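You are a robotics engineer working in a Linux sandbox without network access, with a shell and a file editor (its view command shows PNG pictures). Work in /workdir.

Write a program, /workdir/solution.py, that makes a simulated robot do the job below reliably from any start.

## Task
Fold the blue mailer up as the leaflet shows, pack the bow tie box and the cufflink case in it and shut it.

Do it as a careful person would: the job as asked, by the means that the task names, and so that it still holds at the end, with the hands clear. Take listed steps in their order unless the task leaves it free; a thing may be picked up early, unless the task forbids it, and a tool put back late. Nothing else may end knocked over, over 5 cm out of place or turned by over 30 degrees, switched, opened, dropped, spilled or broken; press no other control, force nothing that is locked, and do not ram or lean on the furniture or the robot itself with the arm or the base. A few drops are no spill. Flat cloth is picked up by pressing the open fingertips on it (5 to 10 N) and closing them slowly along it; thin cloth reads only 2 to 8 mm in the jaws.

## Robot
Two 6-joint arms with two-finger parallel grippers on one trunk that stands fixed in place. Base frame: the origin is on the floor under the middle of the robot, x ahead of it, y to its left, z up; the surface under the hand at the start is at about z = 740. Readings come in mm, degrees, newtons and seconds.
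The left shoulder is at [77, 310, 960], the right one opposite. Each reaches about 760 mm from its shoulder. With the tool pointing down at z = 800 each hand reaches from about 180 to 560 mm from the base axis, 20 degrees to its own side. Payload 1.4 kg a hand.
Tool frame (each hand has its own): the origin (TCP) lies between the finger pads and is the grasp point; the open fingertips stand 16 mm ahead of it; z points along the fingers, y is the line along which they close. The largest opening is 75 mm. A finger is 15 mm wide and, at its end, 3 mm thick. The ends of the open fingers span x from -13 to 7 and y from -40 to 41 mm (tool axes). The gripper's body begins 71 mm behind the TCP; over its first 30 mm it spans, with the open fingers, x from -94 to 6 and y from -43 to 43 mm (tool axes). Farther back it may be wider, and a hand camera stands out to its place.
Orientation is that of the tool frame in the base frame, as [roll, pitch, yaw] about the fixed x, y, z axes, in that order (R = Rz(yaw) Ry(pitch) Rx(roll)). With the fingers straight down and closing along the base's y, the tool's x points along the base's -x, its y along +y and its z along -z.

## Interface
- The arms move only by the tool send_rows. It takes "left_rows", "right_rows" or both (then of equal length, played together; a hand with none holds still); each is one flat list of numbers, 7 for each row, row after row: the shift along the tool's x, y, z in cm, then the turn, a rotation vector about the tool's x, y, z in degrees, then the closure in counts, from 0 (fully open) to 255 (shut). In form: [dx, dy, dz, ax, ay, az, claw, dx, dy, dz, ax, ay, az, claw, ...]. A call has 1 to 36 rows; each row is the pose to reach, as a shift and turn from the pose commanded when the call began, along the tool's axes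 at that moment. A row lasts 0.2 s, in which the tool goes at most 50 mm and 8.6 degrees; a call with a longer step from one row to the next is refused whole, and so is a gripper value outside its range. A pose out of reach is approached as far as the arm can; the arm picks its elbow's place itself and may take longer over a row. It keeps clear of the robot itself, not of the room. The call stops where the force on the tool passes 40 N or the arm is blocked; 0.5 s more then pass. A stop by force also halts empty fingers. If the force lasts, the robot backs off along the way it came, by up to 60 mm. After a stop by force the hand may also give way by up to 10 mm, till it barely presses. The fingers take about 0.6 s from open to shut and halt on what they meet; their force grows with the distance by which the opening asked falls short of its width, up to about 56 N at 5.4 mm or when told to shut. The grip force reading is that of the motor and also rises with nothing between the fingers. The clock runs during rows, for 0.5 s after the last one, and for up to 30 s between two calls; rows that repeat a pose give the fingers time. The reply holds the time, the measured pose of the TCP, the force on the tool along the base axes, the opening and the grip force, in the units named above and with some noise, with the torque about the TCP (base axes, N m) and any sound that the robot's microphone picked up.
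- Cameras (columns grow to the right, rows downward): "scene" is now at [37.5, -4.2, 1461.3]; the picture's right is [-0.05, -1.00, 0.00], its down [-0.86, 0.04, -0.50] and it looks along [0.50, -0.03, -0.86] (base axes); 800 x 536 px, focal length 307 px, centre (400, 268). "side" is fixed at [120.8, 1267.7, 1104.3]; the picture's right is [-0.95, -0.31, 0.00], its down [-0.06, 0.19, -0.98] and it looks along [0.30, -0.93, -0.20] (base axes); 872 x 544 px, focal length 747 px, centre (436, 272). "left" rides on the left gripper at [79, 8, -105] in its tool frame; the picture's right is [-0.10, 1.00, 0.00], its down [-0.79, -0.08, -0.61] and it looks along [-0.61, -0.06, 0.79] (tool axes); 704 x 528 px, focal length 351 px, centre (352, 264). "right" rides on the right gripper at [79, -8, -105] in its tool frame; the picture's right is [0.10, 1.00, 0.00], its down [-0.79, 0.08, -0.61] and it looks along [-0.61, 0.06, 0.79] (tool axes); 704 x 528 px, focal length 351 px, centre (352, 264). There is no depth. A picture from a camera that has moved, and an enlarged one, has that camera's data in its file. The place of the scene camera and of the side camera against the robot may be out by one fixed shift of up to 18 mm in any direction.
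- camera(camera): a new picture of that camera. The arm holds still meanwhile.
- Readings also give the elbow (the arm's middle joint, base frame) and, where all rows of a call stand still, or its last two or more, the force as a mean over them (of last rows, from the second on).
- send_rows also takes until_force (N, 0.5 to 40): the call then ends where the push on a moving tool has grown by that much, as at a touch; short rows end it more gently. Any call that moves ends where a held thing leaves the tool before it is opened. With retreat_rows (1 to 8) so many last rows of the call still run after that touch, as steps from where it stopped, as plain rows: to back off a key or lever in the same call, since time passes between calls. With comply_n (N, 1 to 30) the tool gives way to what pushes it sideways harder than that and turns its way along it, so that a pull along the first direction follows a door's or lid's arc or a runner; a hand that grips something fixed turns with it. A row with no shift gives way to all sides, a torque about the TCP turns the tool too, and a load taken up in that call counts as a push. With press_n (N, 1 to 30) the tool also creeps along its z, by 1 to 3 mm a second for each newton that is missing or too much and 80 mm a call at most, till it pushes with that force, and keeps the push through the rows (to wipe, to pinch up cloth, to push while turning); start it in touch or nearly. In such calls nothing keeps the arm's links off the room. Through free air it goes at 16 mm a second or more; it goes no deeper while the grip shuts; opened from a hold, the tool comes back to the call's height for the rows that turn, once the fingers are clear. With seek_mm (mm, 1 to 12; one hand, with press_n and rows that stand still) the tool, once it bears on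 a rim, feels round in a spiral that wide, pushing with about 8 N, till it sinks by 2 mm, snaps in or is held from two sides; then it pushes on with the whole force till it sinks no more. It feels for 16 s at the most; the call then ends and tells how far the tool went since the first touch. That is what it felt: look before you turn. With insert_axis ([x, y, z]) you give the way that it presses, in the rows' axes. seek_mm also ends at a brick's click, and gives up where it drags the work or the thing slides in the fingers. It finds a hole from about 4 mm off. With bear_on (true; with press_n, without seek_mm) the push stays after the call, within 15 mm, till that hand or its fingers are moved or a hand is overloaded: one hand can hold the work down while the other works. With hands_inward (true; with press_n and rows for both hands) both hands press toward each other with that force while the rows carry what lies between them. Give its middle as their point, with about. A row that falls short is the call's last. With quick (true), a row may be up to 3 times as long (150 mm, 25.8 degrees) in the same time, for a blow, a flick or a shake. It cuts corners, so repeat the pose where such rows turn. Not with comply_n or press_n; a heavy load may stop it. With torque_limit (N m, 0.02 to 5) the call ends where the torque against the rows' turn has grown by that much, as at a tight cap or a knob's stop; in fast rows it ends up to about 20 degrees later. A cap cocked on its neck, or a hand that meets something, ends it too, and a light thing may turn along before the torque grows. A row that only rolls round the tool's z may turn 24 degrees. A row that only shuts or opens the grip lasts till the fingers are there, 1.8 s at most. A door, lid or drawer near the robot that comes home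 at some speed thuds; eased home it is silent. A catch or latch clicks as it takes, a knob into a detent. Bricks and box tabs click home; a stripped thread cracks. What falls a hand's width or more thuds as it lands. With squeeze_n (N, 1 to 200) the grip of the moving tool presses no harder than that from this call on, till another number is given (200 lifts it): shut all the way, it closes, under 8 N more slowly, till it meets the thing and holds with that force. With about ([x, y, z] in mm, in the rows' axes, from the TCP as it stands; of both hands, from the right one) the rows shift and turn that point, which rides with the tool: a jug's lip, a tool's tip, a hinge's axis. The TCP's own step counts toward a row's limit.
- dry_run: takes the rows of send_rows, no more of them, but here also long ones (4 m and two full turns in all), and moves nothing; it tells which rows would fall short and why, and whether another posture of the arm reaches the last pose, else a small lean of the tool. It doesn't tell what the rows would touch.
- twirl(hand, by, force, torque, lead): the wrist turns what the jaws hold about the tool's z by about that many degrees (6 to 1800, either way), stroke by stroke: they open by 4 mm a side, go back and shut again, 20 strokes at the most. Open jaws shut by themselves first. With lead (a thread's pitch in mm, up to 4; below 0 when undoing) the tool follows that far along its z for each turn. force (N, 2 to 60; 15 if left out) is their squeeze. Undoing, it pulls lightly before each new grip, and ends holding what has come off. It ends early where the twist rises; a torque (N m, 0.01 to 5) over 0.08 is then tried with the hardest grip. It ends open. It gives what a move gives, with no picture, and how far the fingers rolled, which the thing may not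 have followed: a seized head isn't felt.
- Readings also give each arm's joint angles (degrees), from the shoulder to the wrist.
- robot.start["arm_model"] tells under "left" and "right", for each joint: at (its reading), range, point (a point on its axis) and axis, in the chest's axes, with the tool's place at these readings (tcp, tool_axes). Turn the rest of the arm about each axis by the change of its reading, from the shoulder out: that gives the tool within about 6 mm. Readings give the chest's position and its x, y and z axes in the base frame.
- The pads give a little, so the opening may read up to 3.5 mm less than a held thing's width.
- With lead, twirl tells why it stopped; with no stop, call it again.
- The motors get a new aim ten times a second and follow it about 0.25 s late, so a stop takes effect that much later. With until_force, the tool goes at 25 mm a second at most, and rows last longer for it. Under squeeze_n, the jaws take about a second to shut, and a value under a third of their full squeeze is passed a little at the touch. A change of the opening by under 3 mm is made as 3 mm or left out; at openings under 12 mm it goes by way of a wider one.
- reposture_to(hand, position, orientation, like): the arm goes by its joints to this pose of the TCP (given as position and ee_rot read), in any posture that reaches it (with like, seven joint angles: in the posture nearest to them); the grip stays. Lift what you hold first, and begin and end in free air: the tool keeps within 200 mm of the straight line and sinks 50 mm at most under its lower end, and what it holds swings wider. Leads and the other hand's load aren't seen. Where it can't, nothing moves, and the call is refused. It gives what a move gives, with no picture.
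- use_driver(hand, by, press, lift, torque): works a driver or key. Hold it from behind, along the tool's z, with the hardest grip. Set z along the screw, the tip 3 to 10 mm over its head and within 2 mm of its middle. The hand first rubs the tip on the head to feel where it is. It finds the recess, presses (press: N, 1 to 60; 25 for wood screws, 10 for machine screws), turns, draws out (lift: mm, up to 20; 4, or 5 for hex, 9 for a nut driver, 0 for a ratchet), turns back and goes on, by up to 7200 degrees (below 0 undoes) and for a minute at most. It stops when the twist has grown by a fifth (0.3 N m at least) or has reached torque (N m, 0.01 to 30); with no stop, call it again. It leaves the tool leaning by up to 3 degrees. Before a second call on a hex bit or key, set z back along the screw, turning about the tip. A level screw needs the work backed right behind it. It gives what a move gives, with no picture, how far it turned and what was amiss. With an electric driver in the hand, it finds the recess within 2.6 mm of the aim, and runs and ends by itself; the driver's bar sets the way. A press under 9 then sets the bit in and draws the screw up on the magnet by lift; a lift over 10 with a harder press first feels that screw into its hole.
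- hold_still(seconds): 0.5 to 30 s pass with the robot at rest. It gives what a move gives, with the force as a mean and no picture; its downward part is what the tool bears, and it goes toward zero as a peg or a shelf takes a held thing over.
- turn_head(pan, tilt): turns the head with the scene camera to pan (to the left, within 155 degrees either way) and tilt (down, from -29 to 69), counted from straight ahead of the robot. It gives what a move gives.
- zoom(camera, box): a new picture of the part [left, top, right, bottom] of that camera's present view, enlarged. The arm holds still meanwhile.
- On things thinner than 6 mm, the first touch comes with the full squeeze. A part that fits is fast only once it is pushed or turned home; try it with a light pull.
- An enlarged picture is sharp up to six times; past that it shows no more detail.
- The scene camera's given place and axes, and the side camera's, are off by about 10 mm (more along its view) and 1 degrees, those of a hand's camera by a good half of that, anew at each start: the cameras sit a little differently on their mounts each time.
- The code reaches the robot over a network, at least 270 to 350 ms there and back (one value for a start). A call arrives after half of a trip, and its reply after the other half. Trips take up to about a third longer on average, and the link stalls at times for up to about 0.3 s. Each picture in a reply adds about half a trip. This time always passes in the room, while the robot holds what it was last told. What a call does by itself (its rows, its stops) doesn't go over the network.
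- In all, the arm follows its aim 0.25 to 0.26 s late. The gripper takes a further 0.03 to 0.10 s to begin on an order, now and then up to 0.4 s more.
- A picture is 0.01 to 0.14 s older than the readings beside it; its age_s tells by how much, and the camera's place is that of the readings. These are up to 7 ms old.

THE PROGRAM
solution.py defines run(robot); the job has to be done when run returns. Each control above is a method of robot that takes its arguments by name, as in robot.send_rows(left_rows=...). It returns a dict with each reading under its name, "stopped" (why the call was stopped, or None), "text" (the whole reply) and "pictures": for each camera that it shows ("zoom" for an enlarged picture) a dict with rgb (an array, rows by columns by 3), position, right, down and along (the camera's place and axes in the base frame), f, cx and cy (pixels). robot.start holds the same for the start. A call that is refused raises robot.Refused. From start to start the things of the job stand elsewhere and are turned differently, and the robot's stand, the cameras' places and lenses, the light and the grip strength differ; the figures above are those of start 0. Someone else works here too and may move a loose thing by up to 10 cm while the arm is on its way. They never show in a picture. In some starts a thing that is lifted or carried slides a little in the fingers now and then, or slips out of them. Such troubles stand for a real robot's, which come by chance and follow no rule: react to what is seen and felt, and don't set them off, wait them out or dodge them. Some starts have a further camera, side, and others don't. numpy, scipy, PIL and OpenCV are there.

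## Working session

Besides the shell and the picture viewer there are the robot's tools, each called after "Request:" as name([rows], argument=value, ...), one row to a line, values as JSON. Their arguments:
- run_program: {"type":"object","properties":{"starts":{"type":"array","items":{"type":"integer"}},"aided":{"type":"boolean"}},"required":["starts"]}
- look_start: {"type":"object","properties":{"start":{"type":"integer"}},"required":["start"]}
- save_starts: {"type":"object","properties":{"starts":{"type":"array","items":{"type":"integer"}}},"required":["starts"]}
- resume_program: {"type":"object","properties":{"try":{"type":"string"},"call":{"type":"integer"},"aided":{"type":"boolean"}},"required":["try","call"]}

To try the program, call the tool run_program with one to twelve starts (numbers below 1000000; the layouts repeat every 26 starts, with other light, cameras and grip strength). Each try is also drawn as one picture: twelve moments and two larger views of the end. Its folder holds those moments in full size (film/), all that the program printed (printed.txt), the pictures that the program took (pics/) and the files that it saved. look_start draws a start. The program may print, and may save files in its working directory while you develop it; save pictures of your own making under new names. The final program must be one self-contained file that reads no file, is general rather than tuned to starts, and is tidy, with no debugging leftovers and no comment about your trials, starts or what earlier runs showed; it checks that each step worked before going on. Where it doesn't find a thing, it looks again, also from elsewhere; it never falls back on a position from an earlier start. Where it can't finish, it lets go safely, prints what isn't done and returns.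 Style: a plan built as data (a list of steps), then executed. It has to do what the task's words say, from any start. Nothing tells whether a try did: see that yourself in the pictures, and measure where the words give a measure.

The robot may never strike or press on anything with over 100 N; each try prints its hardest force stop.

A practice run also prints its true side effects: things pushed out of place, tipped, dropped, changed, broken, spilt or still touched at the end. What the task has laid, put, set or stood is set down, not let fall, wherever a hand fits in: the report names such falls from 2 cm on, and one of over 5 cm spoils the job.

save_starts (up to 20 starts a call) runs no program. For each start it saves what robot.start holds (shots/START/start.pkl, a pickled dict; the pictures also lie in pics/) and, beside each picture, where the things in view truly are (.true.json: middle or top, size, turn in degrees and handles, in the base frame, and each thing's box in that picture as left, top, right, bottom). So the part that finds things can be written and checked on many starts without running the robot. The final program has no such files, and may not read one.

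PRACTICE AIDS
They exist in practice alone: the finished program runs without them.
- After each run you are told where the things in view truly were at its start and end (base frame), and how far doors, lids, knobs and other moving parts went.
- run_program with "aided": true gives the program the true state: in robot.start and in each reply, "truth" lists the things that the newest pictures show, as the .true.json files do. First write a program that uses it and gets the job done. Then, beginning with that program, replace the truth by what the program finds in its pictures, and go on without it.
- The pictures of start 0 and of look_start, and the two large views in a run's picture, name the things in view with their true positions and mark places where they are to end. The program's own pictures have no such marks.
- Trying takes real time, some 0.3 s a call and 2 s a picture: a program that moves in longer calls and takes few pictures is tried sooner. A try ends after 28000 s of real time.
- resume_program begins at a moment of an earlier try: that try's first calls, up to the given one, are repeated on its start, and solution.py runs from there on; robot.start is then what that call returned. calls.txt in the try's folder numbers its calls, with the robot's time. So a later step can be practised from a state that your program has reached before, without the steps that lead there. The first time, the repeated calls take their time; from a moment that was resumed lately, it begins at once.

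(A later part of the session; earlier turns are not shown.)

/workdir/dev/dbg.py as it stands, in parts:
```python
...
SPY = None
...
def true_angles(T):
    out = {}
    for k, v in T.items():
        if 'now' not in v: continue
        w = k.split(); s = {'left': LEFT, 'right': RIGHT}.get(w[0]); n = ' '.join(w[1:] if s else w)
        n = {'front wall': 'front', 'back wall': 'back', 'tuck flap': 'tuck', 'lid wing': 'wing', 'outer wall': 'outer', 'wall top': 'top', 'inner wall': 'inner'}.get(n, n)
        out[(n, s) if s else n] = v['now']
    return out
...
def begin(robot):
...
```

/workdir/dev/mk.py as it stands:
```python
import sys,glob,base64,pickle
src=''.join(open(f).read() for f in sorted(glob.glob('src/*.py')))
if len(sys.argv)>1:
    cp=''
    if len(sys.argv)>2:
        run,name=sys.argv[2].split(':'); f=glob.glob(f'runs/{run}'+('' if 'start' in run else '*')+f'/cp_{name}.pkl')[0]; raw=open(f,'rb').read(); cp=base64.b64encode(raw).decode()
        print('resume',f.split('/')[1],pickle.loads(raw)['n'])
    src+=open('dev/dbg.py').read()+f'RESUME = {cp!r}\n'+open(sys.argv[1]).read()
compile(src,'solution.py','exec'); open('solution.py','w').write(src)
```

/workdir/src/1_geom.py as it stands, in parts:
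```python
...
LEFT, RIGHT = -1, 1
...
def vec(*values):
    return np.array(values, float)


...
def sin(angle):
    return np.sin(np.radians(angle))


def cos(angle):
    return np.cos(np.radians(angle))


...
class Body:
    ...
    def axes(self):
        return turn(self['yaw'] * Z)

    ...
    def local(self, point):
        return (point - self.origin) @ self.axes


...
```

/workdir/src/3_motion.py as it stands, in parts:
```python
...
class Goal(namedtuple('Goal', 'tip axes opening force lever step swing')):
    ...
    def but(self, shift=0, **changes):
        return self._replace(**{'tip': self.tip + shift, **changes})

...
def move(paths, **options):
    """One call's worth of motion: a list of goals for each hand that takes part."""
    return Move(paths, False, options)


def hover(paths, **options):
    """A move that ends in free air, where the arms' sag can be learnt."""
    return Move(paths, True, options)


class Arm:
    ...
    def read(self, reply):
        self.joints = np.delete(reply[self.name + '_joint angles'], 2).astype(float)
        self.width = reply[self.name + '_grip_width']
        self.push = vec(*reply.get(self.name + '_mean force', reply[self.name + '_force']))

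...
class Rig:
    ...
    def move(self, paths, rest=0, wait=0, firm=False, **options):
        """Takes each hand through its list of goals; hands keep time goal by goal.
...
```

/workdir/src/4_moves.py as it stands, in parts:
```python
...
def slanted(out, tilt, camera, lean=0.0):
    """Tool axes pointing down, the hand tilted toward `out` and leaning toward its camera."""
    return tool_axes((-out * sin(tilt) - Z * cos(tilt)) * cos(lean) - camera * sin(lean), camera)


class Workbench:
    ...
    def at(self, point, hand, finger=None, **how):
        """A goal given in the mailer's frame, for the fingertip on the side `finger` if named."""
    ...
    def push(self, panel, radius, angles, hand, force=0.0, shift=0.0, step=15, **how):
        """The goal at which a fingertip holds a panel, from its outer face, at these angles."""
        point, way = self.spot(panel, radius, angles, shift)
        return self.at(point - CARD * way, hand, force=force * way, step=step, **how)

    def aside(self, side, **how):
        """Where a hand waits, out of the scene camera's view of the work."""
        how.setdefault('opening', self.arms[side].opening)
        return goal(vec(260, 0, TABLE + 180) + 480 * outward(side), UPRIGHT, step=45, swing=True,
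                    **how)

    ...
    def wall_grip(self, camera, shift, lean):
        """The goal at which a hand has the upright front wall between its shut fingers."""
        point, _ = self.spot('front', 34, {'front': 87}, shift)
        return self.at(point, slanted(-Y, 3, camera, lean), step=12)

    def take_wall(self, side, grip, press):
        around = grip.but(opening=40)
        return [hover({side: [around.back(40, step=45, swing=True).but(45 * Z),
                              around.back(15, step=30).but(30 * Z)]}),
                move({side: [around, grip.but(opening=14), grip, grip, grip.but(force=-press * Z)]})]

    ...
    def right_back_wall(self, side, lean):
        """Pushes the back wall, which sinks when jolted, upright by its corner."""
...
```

```bash
cd /workdir && cut -c1-250 runs/056_start3/log.txt; python3 - <<'E'
import cv2,glob,numpy as np
L=[cv2.imread(f) for f in sorted(glob.glob('/workdir/runs/056_start3/z?.png'))]
L=[cv2.resize(i,(int(i.shape[1]*520/i.shape[0]),520)) for i in L]
cv2.imwrite('/workdir/view/s.png',np.hstack(L))
E
```

```text
183/409s [[514.7 211.2]
 [389.1 175. ]
 [504.3 277.6]
 [359.4 230.4]]
184/409s {'rw': 0.1, 'L': 1.5, 'T': 30.6, 'rbe': -11.6, 'B': 80.9, 'ro': 0.4, 'rfe': -0.9, 'rt': 0.9, 'F': 76.7, 'lw': 0.2, 'ri': 0.1, 'li': 62.8}
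187/420s [[443.8 262.6]
 [332.9 209.2]
 [403.7 326.9]
 [280.3 257.5]]
188/420s {'rw': 0.2, 'L': 1.5, 'rfe': -0.9, 'rbe': -11.6, 'ro': 0.1, 'B': 86.5, 'F': 76.6, 'T': 17.9, 'rt': 0.9, 'ri': 0.1, 'li': 62.8, 'lfe': 87.3}
191/430s [[249.  203.1]
 [377.9 161.2]
 [268.5 286.7]
 [409.5 240.8]]
192/430s {'lw': -0.0, 'lbe': 86.6, 'li': 63.8, 'lt': 50.1, 'lo': 49.5, 'L': 1.4, 'B': 79.4, 'lfe': 87.3, 'T': 18.2, 'F': 76.4, 'rw': 0.2, 'rbe': -11.6}
```

View /workdir/view/s.png

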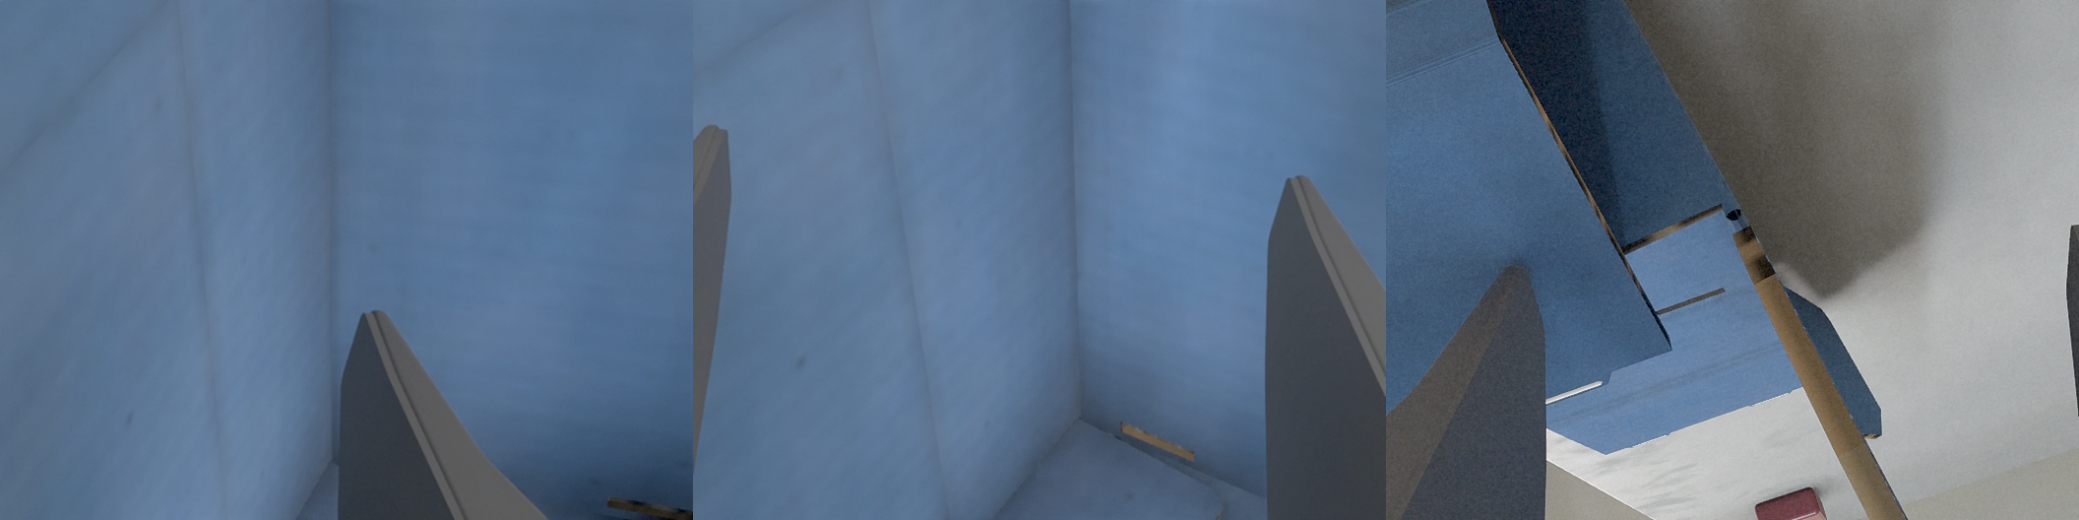

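```bash
cd /workdir && cat > dev/x.py <<'E'
def run(robot):
    j=begin(robot); j.step=14; side=LEFT; A={}
    def log(t):
        A.update(true_angles(SPY.now)); a=[A.get((n,side),0) for n in ('outer','top','inner')]
        u=98.2+67.1*cos(a[0])+6.7*cos(a[0]+a[1])+67*cos(sum(a)); z=1.5+67.1*sin(a[0])+6.7*sin(a[0]+a[1])+67*sin(sum(a))
        arm=j.arms[side]; SPY.log(t,vec(*a),'tab u %.1f z %.1f'%(u,z),'B',A.get('back'),'F',A.get('front'),j.mailer.local(arm.tip),(arm.push@j.mailer.axes).round(),arm.width)
    hand=slanted(side*X,0,-Y,25); pinch=j.at(vec(95*side,-12,22),hand,step=10); loose=pinch.but(opening=30); top=j.at(vec(92*side,-8,72),hand,step=8)
    P=j.rig.play
    P(hover({side:[loose.but(130*Z,step=45,swing=True),loose.but(65*Z,step=30)]}),move({side:[loose]},rest=1)); log('around')
    P(move({side:[pinch]},rest=8,squeeze_n=4)); log('pinch4')
    P(move({side:[pinch]},rest=5,squeeze_n=8)); log('pinch8')
    P(move({side:[pinch]},rest=5,squeeze_n=16)); log('pinch16')
    P(move({side:[pinch]},rest=5,squeeze_n=200)); log('pinch56')
    P(move({side:[pinch]},rest=5,squeeze_n=8)); log('pinch8')
    P(move({side:[pinch.but(-6*Z,force=-14*Z)]},rest=5)); log('slide')
    P(move({side:[loose]},rest=3,squeeze_n=200)); log('open')
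    P(move({side:[top.but(12*Z,opening=30,step=30),top.but(12*Z),top.but(12*Z),top,top.but(force=-18*Z)]},rest=4)); log('press')
E
python3 dev/mk.py dev/x.py 055:14
```

```text
resume 055_start3 181
```

Request:
resume_program(try="055_start3", call=181, aided=true)

```text
start 3: the program ran to its end; ended at 431 s after 10 calls; force stops 0; side effects: gift mailer left roll is still touched; picture: runs/057_start3/film.png
truly, at the start (base frame, mm): blue mailer middle [467.0, 150.0, 741.0], turned -163.0 degrees; bow tie box middle [541.0, 377.0, 749.0], turned -59.0 degrees; blue mailer inside top [468.0, 146.0, 743.0], turned -163.0 degrees; cufflink case middle [519.0, -406.0, 751.0], turned -173.0 degrees; blue mailer front wall middle [440.0, 238.0, 741.0], turned to 0.0 degrees (shut 90.0, open 0.0); blue mailer right front ear middle [324.0, 202.0, 741.0], turned to -0.0 degrees (shut 90.0, open 0.0); blue mailer right lid wing middle [413.0, -58.0, 741.0], turned to 0.0 degrees (shut 90.0, open 0.0)
truly, at the end (base frame, mm): blue mailer middle [419.0, -14.0, 741.0], turned -91.0 degrees; bow tie box middle [375.0, 455.0, 749.0], turned 90.0 degrees; blue mailer inside top [423.0, -14.0, 743.0], turned -91.0 degrees; cufflink case middle [386.0, -475.0, 751.0], turned -89.0 degrees; blue mailer left wall top middle [421.0, 81.0, 810.0], turned to 69.8 degrees (shut 90.0, open 0.0); blue mailer left inner wall middle [421.0, 77.0, 778.0], turned to 109.0 degrees (shut 90.0, open 0.0); blue mailer left outer wall middle [421.0, 84.0, 775.0], turned to 89.9 degrees (shut 90.0, open 0.0); blue mailer left front ear middle [386.0, 82.0, 775.0], turned to 89.6 degrees (shut 90.0, open 0.0); blue mailer left lid wing middle [490.0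, 97.0, 866.0], turned to 0.2 degrees (shut 90.0, open 0.0); blue mailer front wall middle [358.0, -13.0, 775.0], turned to 86.3 degrees (shut 90.0, open 0.0); blue mailer lid middle [488.0, -15.0, 866.0], turned to -0.6 degrees (shut 90.0, open 0.0); blue mailer back wall middle [481.0, -15.0, 775.0], turned to 85.6 degrees (shut 90.0, open 0.0); blue mailer tuck flap middle [487.0, -15.0, 952.0], turned to 17.2 degrees (shut 90.0, open 0.0); blue mailer right lid wing middle [486.0, -127.0, 866.0], turned to 0.1 degrees (shut 90.0, open 0.0); blue mailer right front ear middle [355.0, -134.0, 774.0], turned to -0.9 degrees (shut 90.0, open 0.0); blue mailer right back ear middle [484.0, -136.0, 773.0], turned to -11.6 degrees (shut 90.0, open 0.0)
truly, parts that move: blue mailer front wall turns from 90 (shut) to 0 (open) degrees: 0 at the start, 0 to 87.1 on the way, 86.3 at the end; blue mailer right front ear turns from 90 (shut) to 0 (open) degrees: -0 at the start, -0.9 to -0 on the way, -0.9 at the end; blue mailer right lid wing turns from 90 (shut) to 0 (open) degrees: 0 at the start, 0 to 0.1 on the way, 0.1 at the end; blue mailer right inner wall turns from 90 (shut) to 0 (open) degrees: 0.1 at the start, 0.1 to 0.1 on the way, 0.1 at the end; blue mailer right wall top turns from 90 (shut) to 0 (open) degrees: 1.2 at the start, 1.2 to 1.2 on the way, 1.2 at the end; blue mailer right outer wall turns from 90 (shut) to 0 (open) degrees: 0.5 at the start, 0.2 to 0.5 on the way, 0.2 at the end; blue mailer left front ear turns from 90 (shut) to 0 (open) degrees: 89.6 at the start, 89.6 to 89.6 on the way, 89.6 at the end; blue mailer left wall top turns from 90 (shut) to 0 (open) degrees: 69.5 at the start, 69.4 to 69.8 on the way, 69.8 at the end
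```

```bash
cd /workdir && cut -c1-250 runs/057_start3/log.txt
```

```text
183/410s around [ 89.9  69.5 109.2] tab u 90.4 z 4.0 B 85.6 F 87.1 [-94.7 -13.7  21.9] [1. 0. 2.] 30.0
184/414s pinch4 [ 90.   69.7 110.3] tab u 91.9 z 3.9 B 85.6 F 86.6 [-95.4 -13.3  21. ] [-1. -1.  2.] 8.5
185/416s pinch8 [ 90.   69.7 110.3] tab u 91.9 z 3.9 B 85.6 F 86.6 [-95.4 -13.3  21. ] [-1. -1.  2.] 8.5
186/419s pinch16 [ 90.   69.7 110.3] tab u 91.9 z 3.9 B 85.6 F 86.5 [-95.4 -13.3  21. ] [-1. -1.  2.] 8.5
187/421s pinch56 [ 90.   69.7 110.3] tab u 91.9 z 3.9 B 85.6 F 86.5 [-95.4 -13.3  21. ] [-1. -1.  2.] 8.5
188/423s pinch8 [ 90.   69.7 110.3] tab u 91.9 z 3.9 B 85.6 F 86.5 [-95.4 -13.3  21. ] [-1. -1.  2.] 8.5
189/425s slide [ 90.   69.8 110.3] tab u 92.0 z 3.9 B 85.6 F 86.4 [-95.7 -14.4  19.5] [-1. -3. 20.] 8.5
190/427s open [ 89.9  69.4 109.4] tab u 90.5 z 4.0 B 85.6 F 86.4 [-98.2 -17.   19.1] [ 0.  0. -2.] 29.5
191/431s press [ 89.9  69.8 109. ] tab u 90.5 z 3.9 B 85.6 F 86.3 [-92.1  -9.5  72.4] [-2. -4. 22.] 0.0
```

```bash
cd /workdir && grep -h 'click\|lt=\|rt=' runs/03[89]_start4/log.txt | cut -c1-150 | head -24; python3 - <<'E'
s=open('/workdir/dev/x.py').read()
s=s[:s.index('    P(hover')]+'''    P(hover({side:[top.but(70*Z,step=45,swing=True),top.but(12*Z,step=30)]}),move({side:[top,top.but(force=-18*Z)]},rest=4)); log('press18')
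    try:
        for f in (24,29,33):
            P(move({side:[top.but(force=-f*Z)]},rest=4)); log('press%d'%f)
    except Setback as e: SPY.log(e)
    P(move({side:[top.but(force=-10*Z)]}))
    g=j.wall_grip(X,50*X,30); P(*j.take_wall(RIGHT,g,10)); log('held')
    back=j.mailer.axes@Y
    P(move({RIGHT:[g.but(force=-10*Z+6*back)],side:[top.but(force=-10*Z-5*back)]},rest=4)); log('front in')
    P(move({side:[top.but(force=-22*Z-3*back)]},rest=4)); log('press22')
    P(move({side:[top,top.but(50*Z),j.aside(side)]})); log('off')
    P(*j.right_back_wall(side,0)); log('back in')
    P(hover({side:[top.but(70*Z,step=45,swing=True),top.but(12*Z,step=30)]}),move({side:[top,top.but(force=-18*Z)]},rest=4)); log('press18')
'''
open('/workdir/dev/x.py','w').write(s)
E
python3 dev/mk.py dev/x.py 055:14
```

```text
151/390s    KEY heard click, click
151/390s    !! heard: click, click
resume 055_start3 181
```

Request:
resume_program(try="055_start3", call=181, aided=true)

```text
start 3: the program ran to its end; ended at 450 s after 16 calls; force stops 0; side effects: gift mailer left inner is still touched; picture: runs/058_start3/film.png
truly, at the start (base frame, mm): blue mailer middle [467.0, 150.0, 741.0], turned -163.0 degrees; bow tie box middle [541.0, 377.0, 749.0], turned -59.0 degrees; blue mailer inside top [468.0, 146.0, 743.0], turned -163.0 degrees; cufflink case middle [519.0, -406.0, 751.0], turned -173.0 degrees; blue mailer front wall middle [440.0, 238.0, 741.0], turned to 0.0 degrees (shut 90.0, open 0.0); blue mailer right front ear middle [324.0, 202.0, 741.0], turned to -0.0 degrees (shut 90.0, open 0.0); blue mailer right lid wing middle [413.0, -58.0, 741.0], turned to 0.0 degrees (shut 90.0, open 0.0)
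truly, at the end (base frame, mm): blue mailer middle [375.0, -13.0, 741.0], turned -106.0 degrees; bow tie box middle [375.0, 455.0, 749.0], turned 90.0 degrees; blue mailer inside top [379.0, -14.0, 743.0], turned -106.0 degrees; cufflink case middle [386.0, -475.0, 751.0], turned -89.0 degrees; blue mailer left inner wall middle [407.0, 96.0, 806.0], turned to 64.6 degrees (shut 90.0, open 0.0); blue mailer left wall top middle [416.0, 126.0, 792.0], turned to 52.3 degrees (shut 90.0, open 0.0); blue mailer left back ear middle [441.0, 67.0, 779.0], turned to 88.3 degrees (shut 90.0, open 0.0); blue mailer right outer wall middle [338.0, -140.0, 742.0], turned to 0.5 degrees (shut 90.0, open 0.0); blue mailer left front ear middle [362.0, 90.0, 779.0], turned to 88.1 degrees (shut 90.0, open 0.0); blue mailer left outer wall middle [409.0, 104.0, 765.0], turned to 45.0 degrees (shut 90.0, open 0.0); blue mailer right front ear middle [277.0, -111.0, 773.0], turned to -0.9 degrees (shut 90.0, open 0.0); blue mailer right back ear middle [410.0, -149.0, 772.0], turned to -11.6 degrees (shut 90.0, open 0.0); blue mailer left lid wing middle [491.0, 70.0, 863.0], turned to 0.6 degrees (shut 90.0, open 0.0); blue mailer back wall middle [439.0, -32.0, 774.0], turned to 76.6 degrees (shut 90.0, open 0.0); blue mailer front wall middle [311.0, 6.0, 774.0], turned to 76.5 degrees (shut 90.0, open 0.0); blue mailer right wall top middle [327.0, -175.0, 742.0], turned to 0.2 degrees (shut 90.0, open 0.0)
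truly, parts that move: blue mailer front wall turns from 90 (shut) to 0 (open) degrees: 0 at the start, 0 to 87.1 on the way, 76.5 at the end; blue mailer right front ear turns from 90 (shut) to 0 (open) degrees: -0 at the start, -0.9 to -0 on the way, -0.9 at the end; blue mailer right lid wing turns from 90 (shut) to 0 (open) degrees: 0 at the start, 0 to 0.1 on the way, 0.1 at the end; blue mailer right inner wall turns from 90 (shut) to 0 (open) degrees: 0.1 at the start, -0.2 to 0.1 on the way, -0.2 at the end; blue mailer right wall top turns from 90 (shut) to 0 (open) degrees: 1.2 at the start, 0.2 to 1.2 on the way, 0.2 at the end; blue mailer right outer wall turns from 90 (shut) to 0 (open) degrees: 0.5 at the start, 0 to 0.5 on the way, 0.5 at the end; blue mailer left front ear turns from 90 (shut) to 0 (open) degrees: 89.6 at the start, 86.9 to 89.6 on the way, 88.1 at the end; blue mailer left wall top turns from 90 (shut) to 0 (open) degrees: 69.5 at the start, 49.9 to 69.5 on the way, 52.3 at the end
```

```bash
cd /workdir && cut -c1-250 runs/058_start3/log.txt
```

```text
183/410s press18 [ 89.9  69.4 109.1] tab u 90.2 z 4.0 B 85.5 F 85.8 [-115.1  -51.    22.1] [1. 0. 2.] 0.0
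184/412s press24 [ 89.8  69.4 109. ] tab u 90.1 z 4.0 B 85.1 F 82.7 [-123.1  -64.6    9.7] [1. 1. 2.] 0.0
185/414s press29 [ 89.8  69.4 108.9] tab u 89.9 z 4.0 B 85.1 F 82.6 [-127.7  -70.3    4.7] [ 1. -0.  6.] 0.0
186/416s press33 [ 89.8  69.4 108.9] tab u 89.9 z 4.0 B 85.1 F 82.6 [-128.2  -71.     4.2] [ 1.  0. 10.] 0.0
189/425s held [ 89.8  69.4 108.9] tab u 89.9 z 4.0 B 85.1 F 82.6 [-111.9  -43.2   30.1] [ 1. -0. -2.] 0.0
190/427s front in [ 89.8  69.4 108.9] tab u 89.9 z 4.0 B 85.1 F 82.6 [-114.8  -54.    28.3] [ 1.  3. -0.] 0.0
191/429s press22 [85.  56.6 70.3] tab u 41.9 z 37.1 B 84.3 F 82.2 [-128.   -75.2    9.4] [1. 1. 1.] 0.0
192/434s off [85.  56.6 62.1] tab u 37.4 z 45.6 B 77.9 F 76.7 [-482.1 -185.2  181. ] [-2.  3. -0.] 0.0
195/444s back in [45.7 49.9 62.1] tab u 82.4 z 81.6 B 76.5 F 76.3 [-181.6   79.2   63.1] [ 3. -7.  2.] 0.0
197/450s press18 [45.  52.3 64.6] tab u 81.1 z 76.4 B 76.6 F 76.5 [-91.3  -9.6  73.4] [-1. -2. 23.] 0.0
```

```bash
cd /workdir && tail -32 runs/038_start4/log.txt | cut -c1-175; echo; head -14 runs/039_start4/log.txt | cut -c1-175
```

```text
115/310s take(0).1 r tip[ 50.7 -62.   33.4] F[ 0.7  0.5 17.8] w2.1 bw=78 fw=87 lbe=82 lfe=88 L=-1 rbe=82 rfe=86 M[427.0, -11.0, 741.0] y-89 t0
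117/317s right(0).1 l tip[-88.2  63.4  44.6] F[-1.   7.3 -2.9] w0.0 bw=92 fw=90 lbe=82 lfe=88 L=-1 rbe=82 rfe=86 M[426.0, -10.0, 745.0] y-89 t3
118/319s right(0).2 l tip[-177.4   77.2   60.5] F[ 2.2 -2.6  0. ] w0.0 bw=89 fw=87 lbe=82 lfe=88 rbe=82 rfe=86 M[427.0, -10.0, 742.0] y-89 t0
120/323s roll(0).1 r tip[ 53.6 -60.5  39.5] F[-2.2  4.  -1.2] w2.1 bw=89 fw=87 lfe=88 L=-1 rbe=82 rfe=86 row=4 M[426.0, -12.0, 749.0] y-89 t4
121/324s roll(0).2 l tip[-222.7   -9.9    5.9] F[-6.8 -0.7  0.8] w0.0 bw=89 fw=87 lbe=82 lfe=88 low=1 rbe=82 rfe=86 row=4 M[427.0, -14.0, 748.0] y-89 t4
122/326s roll(0).3 r tip[ 54.5 -63.1  33.3] F[ 6.8 -5.7 17.7] w2.1 bw=89 fw=87 lbe=82 lfe=88 liw=3 low=6 lwt=3 rbe=82 rfe=86 row=1 M[426.0, -15.0, 742.0] y-89 t0
123/332s roll(0).4 l tip[-89.  -10.4  70.3] F[-3.5 -3.1  3. ] w72.3 bw=85 fw=88 lbe=90 lfe=90 liw=11 low=90 lwt=82 L=-1 rbe=82 rfe=86 row=1 M[426.0, -15.0, 741.0] y-89 t0
124/335s roll(0).5 l tip[-91.7 -10.1  15.9] F[1.8 0.1 3.2] w44.4 bw=86 fw=88 lbe=90 lfe=90 liw=62 low=90 lwt=98 rbe=82 rfe=86 row=1 M[426.0, -15.0, 741.0] y-89 t0
127/338s roll(0).6 l tip[-93.5  -9.2  16. ] F[1.7 1.9 0.1] w8.4 bw=86 fw=88 lbe=90 lfe=90 liw=108 low=90 lwt=72 rbe=82 rfe=86 row=1 M[427.0, -14.0, 741.0] y-89 t0
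129/341s roll(0).7 l tip[-93.7 -42.9  79.8] F[ 2.7  3.8 -1. ] w40.5 bw=86 fw=88 lbe=90 lfe=90 liw=102 low=90 lwt=78 rbe=82 rfe=86 row=1 M[427.0, -14.0, 742.0] y-89 t0
132/347s roll: seen [427.8  -2.  -89. ] 0.69 lbe=90 lfe=90 liw=101 low=90 lwt=78 rbe=82 rfe=86 row=1 M[427.0, -14.0, 741.0] y-89 t0
132/347s == checkpoint side-1
134/355s take(0).1 l tip[-52.4 -62.7  31.3] F[-0.2  2.2 18.4] w2.1 bw=86 fw=87 lbe=90 lfe=90 liw=101 low=90 lwt=78 L=-1 rbe=82 rfe=86 M[429.0, -14.0, 742.0] y-89 t0
136/360s roll(0).1 l tip[-55.  -59.6  37.2] F[ 2.4  3.4 -2.3] w2.1 bw=86 fw=87 lbe=90 lfe=90 liw=100 low=90 lwt=79 rfe=86 M[429.0, -14.0, 749.0] y-89 t4
137/361s roll(0).2 r tip[224.5  -9.9   6.9] F[ 6.1  0.5 -0.4] w0.0 bw=86 fw=87 lbe=90 lfe=90 liw=100 low=90 lwt=79 rbe=82 rfe=86 row=1 M[430.0, -12.0, 749.0] y-89 t4
138/363s roll(0).3 l tip[-57.  -62.9  31.5] F[-5.8 -4.1 16. ] w2.1 bw=86 fw=88 lbe=90 lfe=90 liw=100 low=90 lwt=79 rbe=82 rfe=86 riw=4 row=7 rwt=4 M[428.0, -9.0, 742.0] y-88 t
139/368s roll(0).4 r tip[ 89.5 -12.2  70.3] F[ 2.8 -2.4  1.2] w72.3 fw=88 lbe=90 lfe=90 liw=100 low=90 lwt=79 rbe=90 rfe=90 riw=11 row=90 rwt=83 M[428.0, -9.0, 741.0] y-88 t0
140/371s roll(0).5 r tip[ 91.2 -10.8  14.6] F[-1.5 -1.   3.3] w44.4 bw=86 fw=88 lbe=90 lfe=90 liw=100 low=90 lwt=80 rbe=90 rfe=90 riw=62 row=90 rwt=98 M[428.0, -9.0, 742.0] y-
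142/374s roll(0).6 r tip[94.1 -9.9 14.9] F[-3.2  3.7  0.1] w8.7 bw=86 fw=88 lbe=90 lfe=90 liw=100 low=90 lwt=80 rbe=90 rfe=90 riw=108 row=90 rwt=72 M[429.0, -10.0, 742.0] y-88
144/377s roll(0).7 r tip[ 93.8 -43.8  80.7] F[-1.4  4.8 -1.5] w39.6 fw=88 lbe=90 lfe=90 liw=100 low=90 lwt=80 rbe=90 rfe=90 riw=102 row=90 rwt=77 M[429.0, -10.0, 742.0] y-88 t
147/383s roll: seen [430.    1.9 -87.9] 0.76 lbe=90 lfe=90 liw=100 low=90 lwt=80 rbe=90 rfe=90 riw=102 row=90 rwt=77 M[429.0, -10.0, 741.0] y-88 t0
147/383s == checkpoint side1

147/383s    KEY 3.46 times; it has an f, cx and cy of its own 
148/383s    KEY taken 
149/383s    KEY 10.67 times; it has an f, cx and cy of its own 
150/388s    KEY left joints allow a turn about the tool's z of [150.0, -80.0]
151/390s    KEY left joints allow a turn about the tool's z of [150.0, -80.0]
151/390s    KEY heard click, click
151/390s    !! heard: click, click
151/390s press(0).1 l tip[-92.6  -8.1  71.8] F[-1.  -1.3 10.3] w0.0 bw=87 fw=88 lbe=90 lfe=90 liw=98 low=90 lwt=82 L=-1 riw=101 rwt=78 tf=15 M[429.0, -10.0, 741.0] y-88 t0
152/392s    KEY left joints allow a turn about the tool's z of [150.0, -80.0]
152/392s press(0).2 l tip[-91.2  -9.8  69.2] F[-1.6 -1.9 18.4] w0.0 bw=87 fw=88 lbe=90 lfe=90 liw=86 low=90 lwt=94 L=-1 riw=101 rwt=78 tf=15 M[429.0, -10.0, 741.0] y-88 t0
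153/394s    KEY left joints allow a turn about the tool's z of [160.0, -80.0]
153/394s press(0).3 l tip[-93.9 -12.8  63.3] F[ 0.4  0.2 27.6] w0.0 bw=87 fw=88 lbe=90 lfe=90 liw=86 low=90 lwt=94 L=-1 riw=101 rwt=78 tf=15 M[429.0, -10.0, 741.0] y-88 t0
154/394s    KEY 10.67 times; it has an f, cx and cy of its own 
155/396s    KEY left joints allow a turn about the tool's z of [150.0, -80.0]
```

```bash
cd /workdir
python3 - <<'E'
s=open('/workdir/dev/x.py').read()
s=s[:s.index('    P(hover')]+'''    P(hover({side:[loose.but(130*Z,step=45,swing=True),loose.but(65*Z,step=30)]}),move({side:[loose]},rest=1)); log('around')
    for o in (10.5,9.5,8.5,7.5):
        g=pinch.but(opening=o)
        P(move({side:[loose,g.but(opening=16)]},rest=2),move({side:[g]},rest=6)); log('pinch%s'%o)
        P(move({side:[g.but(-9*Z,force=-7*Z,step=3)]},rest=4)); log('slide')
        P(move({side:[g.but(-9*Z,opening=20)]},rest=3)); log('open')
'''
open('/workdir/dev/x.py','w').write(s)
E
python3 dev/mk.py dev/x.py 055:14
```

```text
resume 055_start3 181
```

Request:
resume_program(try="055_start3", call=181, aided=true)

```text
start 3: the program ran to its end; ended at 444 s after 19 calls; force stops 0; side effects: none; picture: runs/059_start3/film.png
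truly, at the start (base frame, mm): blue mailer middle [467.0, 150.0, 741.0], turned -163.0 degrees; bow tie box middle [541.0, 377.0, 749.0], turned -59.0 degrees; blue mailer inside top [468.0, 146.0, 743.0], turned -163.0 degrees; cufflink case middle [519.0, -406.0, 751.0], turned -173.0 degrees; blue mailer front wall middle [440.0, 238.0, 741.0], turned to 0.0 degrees (shut 90.0, open 0.0); blue mailer right front ear middle [324.0, 202.0, 741.0], turned to -0.0 degrees (shut 90.0, open 0.0); blue mailer right lid wing middle [413.0, -58.0, 741.0], turned to 0.0 degrees (shut 90.0, open 0.0)
truly, at the end (base frame, mm): blue mailer middle [422.0, -13.0, 741.0], turned -91.0 degrees; bow tie box middle [375.0, 455.0, 749.0], turned 90.0 degrees; blue mailer inside top [426.0, -13.0, 743.0], turned -91.0 degrees; cufflink case middle [386.0, -475.0, 751.0], turned -89.0 degrees; blue mailer left front ear middle [388.0, 83.0, 777.0], turned to 89.5 degrees (shut 90.0, open 0.0); blue mailer left outer wall middle [425.0, 86.0, 775.0], turned to 89.7 degrees (shut 90.0, open 0.0); blue mailer left inner wall middle [424.0, 79.0, 777.0], turned to 102.4 degrees (shut 90.0, open 0.0); blue mailer left wall top middle [424.0, 82.0, 809.0], turned to 76.8 degrees (shut 90.0, open 0.0); blue mailer front wall middle [359.0, -11.0, 775.0], turned to 83.3 degrees (shut 90.0, open 0.0); blue mailer back wall middle [484.0, -14.0, 775.0], turned to 84.9 degrees (shut 90.0, open 0.0); blue mailer left lid wing middle [495.0, 97.0, 866.0], turned to 0.2 degrees (shut 90.0, open 0.0); blue mailer lid middle [493.0, -15.0, 865.0], turned to -0.4 degrees (shut 90.0, open 0.0); blue mailer right front ear middle [356.0, -132.0, 773.0], turned to -0.9 degrees (shut 90.0, open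 0.0); blue mailer tuck flap middle [492.0, -15.0, 952.0], turned to 17.1 degrees (shut 90.0, open 0.0); blue mailer right outer wall middle [419.0, -145.0, 742.0], turned to 0.5 degrees (shut 90.0, open 0.0); blue mailer right back ear middle [486.0, -135.0, 773.0], turned to -11.6 degrees (shut 90.0, open 0.0)
truly, parts that move: blue mailer front wall turns from 90 (shut) to 0 (open) degrees: 0 at the start, 0 to 87.1 on the way, 83.3 at the end; blue mailer right front ear turns from 90 (shut) to 0 (open) degrees: -0 at the start, -0.9 to -0 on the way, -0.9 at the end; blue mailer right lid wing turns from 90 (shut) to 0 (open) degrees: 0 at the start, 0 to 0.1 on the way, 0.1 at the end; blue mailer right inner wall turns from 90 (shut) to 0 (open) degrees: 0.1 at the start, 0.1 to 0.1 on the way, 0.1 at the end; blue mailer right wall top turns from 90 (shut) to 0 (open) degrees: 1.2 at the start, 1.2 to 1.2 on the way, 1.2 at the end; blue mailer right outer wall turns from 90 (shut) to 0 (open) degrees: 0.5 at the start, 0 to 0.5 on the way, 0.5 at the end; blue mailer left front ear turns from 90 (shut) to 0 (open) degrees: 89.6 at the start, 89.5 to 89.7 on the way, 89.5 at the end; blue mailer left wall top turns from 90 (shut) to 0 (open) degrees: 69.5 at the start, 69.3 to 78.4 on the way, 76.8 at the end
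```

```bash
cd /workdir && cut -c1-250 runs/059_start3/log.txt
```

```text
183/410s around [ 89.9  69.5 109.2] tab u 90.4 z 4.0 B 85.6 F 87.1 [-95.  -13.4  21.1] [ 1. -0.  2.] 30.0
185/414s pinch10.5 [ 89.9  69.3 109.3] tab u 90.3 z 4.0 B 85.6 F 87.0 [-95.7 -13.8  20.8] [ 0. -0.  2.] 11.1
186/417s slide [ 89.9  71.5 108.6] tab u 92.0 z 3.7 B 85.4 F 86.2 [-98.8 -18.8   5.6] [1. 1. 8.] 10.2
187/418s open [ 89.8  73.7 106.2] tab u 91.7 z 3.5 B 85.4 F 86.1 [-101.8  -18.1    6.9] [-1. -2.  3.] 20.2
189/423s pinch9.5 [ 89.8  75.  105. ] tab u 91.7 z 3.4 B 85.3 F 86.0 [-96.8 -13.   19.2] [ 0.  0. -0.] 9.7
190/425s slide [ 89.7  78.4 101.9] tab u 92.0 z 3.0 B 85.1 F 83.3 [-99.3 -16.4   5.9] [1. 1. 7.] 9.7
191/427s open [ 89.7  78.3 101.5] tab u 91.4 z 3.0 B 85.0 F 83.3 [-99.6 -15.3   7.4] [0. 1. 1.] 19.7
193/430s    !! stopped in row 6 (left hand): the held thing left the tool; the commanded pose is now the measured one
194/432s pinch8.5 [ 90.   77.4 102.9] tab u 92.0 z 3.1 B 84.9 F 83.4 [-97.1 -12.8  20.5] [-2. -3. -0.] 8.7
195/434s slide [ 90.1  77.5 102.8] tab u 92.0 z 3.0 B 84.9 F 83.4 [-97.  -13.9  17.6] [-0. -1. 15.] 8.7
196/436s open [ 89.7  77.2 102. ] tab u 90.7 z 3.1 B 84.9 F 83.3 [-97.1 -11.3  14.5] [-0. -1.  3.] 19.7
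198/440s pinch7.5 [ 89.8  76.9 103.4] tab u 92.0 z 3.1 B 84.9 F 83.3 [-97.6 -12.   17.7] [ 1.  1. -1.] 8.5
199/442s slide [ 90.1  77.  103.3] tab u 92.0 z 3.1 B 84.9 F 83.3 [-96.5 -13.5  14. ] [ 1.  0. 14.] 8.5
200/444s open [ 89.7  76.8 102.4] tab u 90.8 z 3.2 B 84.9 F 83.3 [-96.3 -13.1  11.6] [0. 0. 1.] 19.6
```

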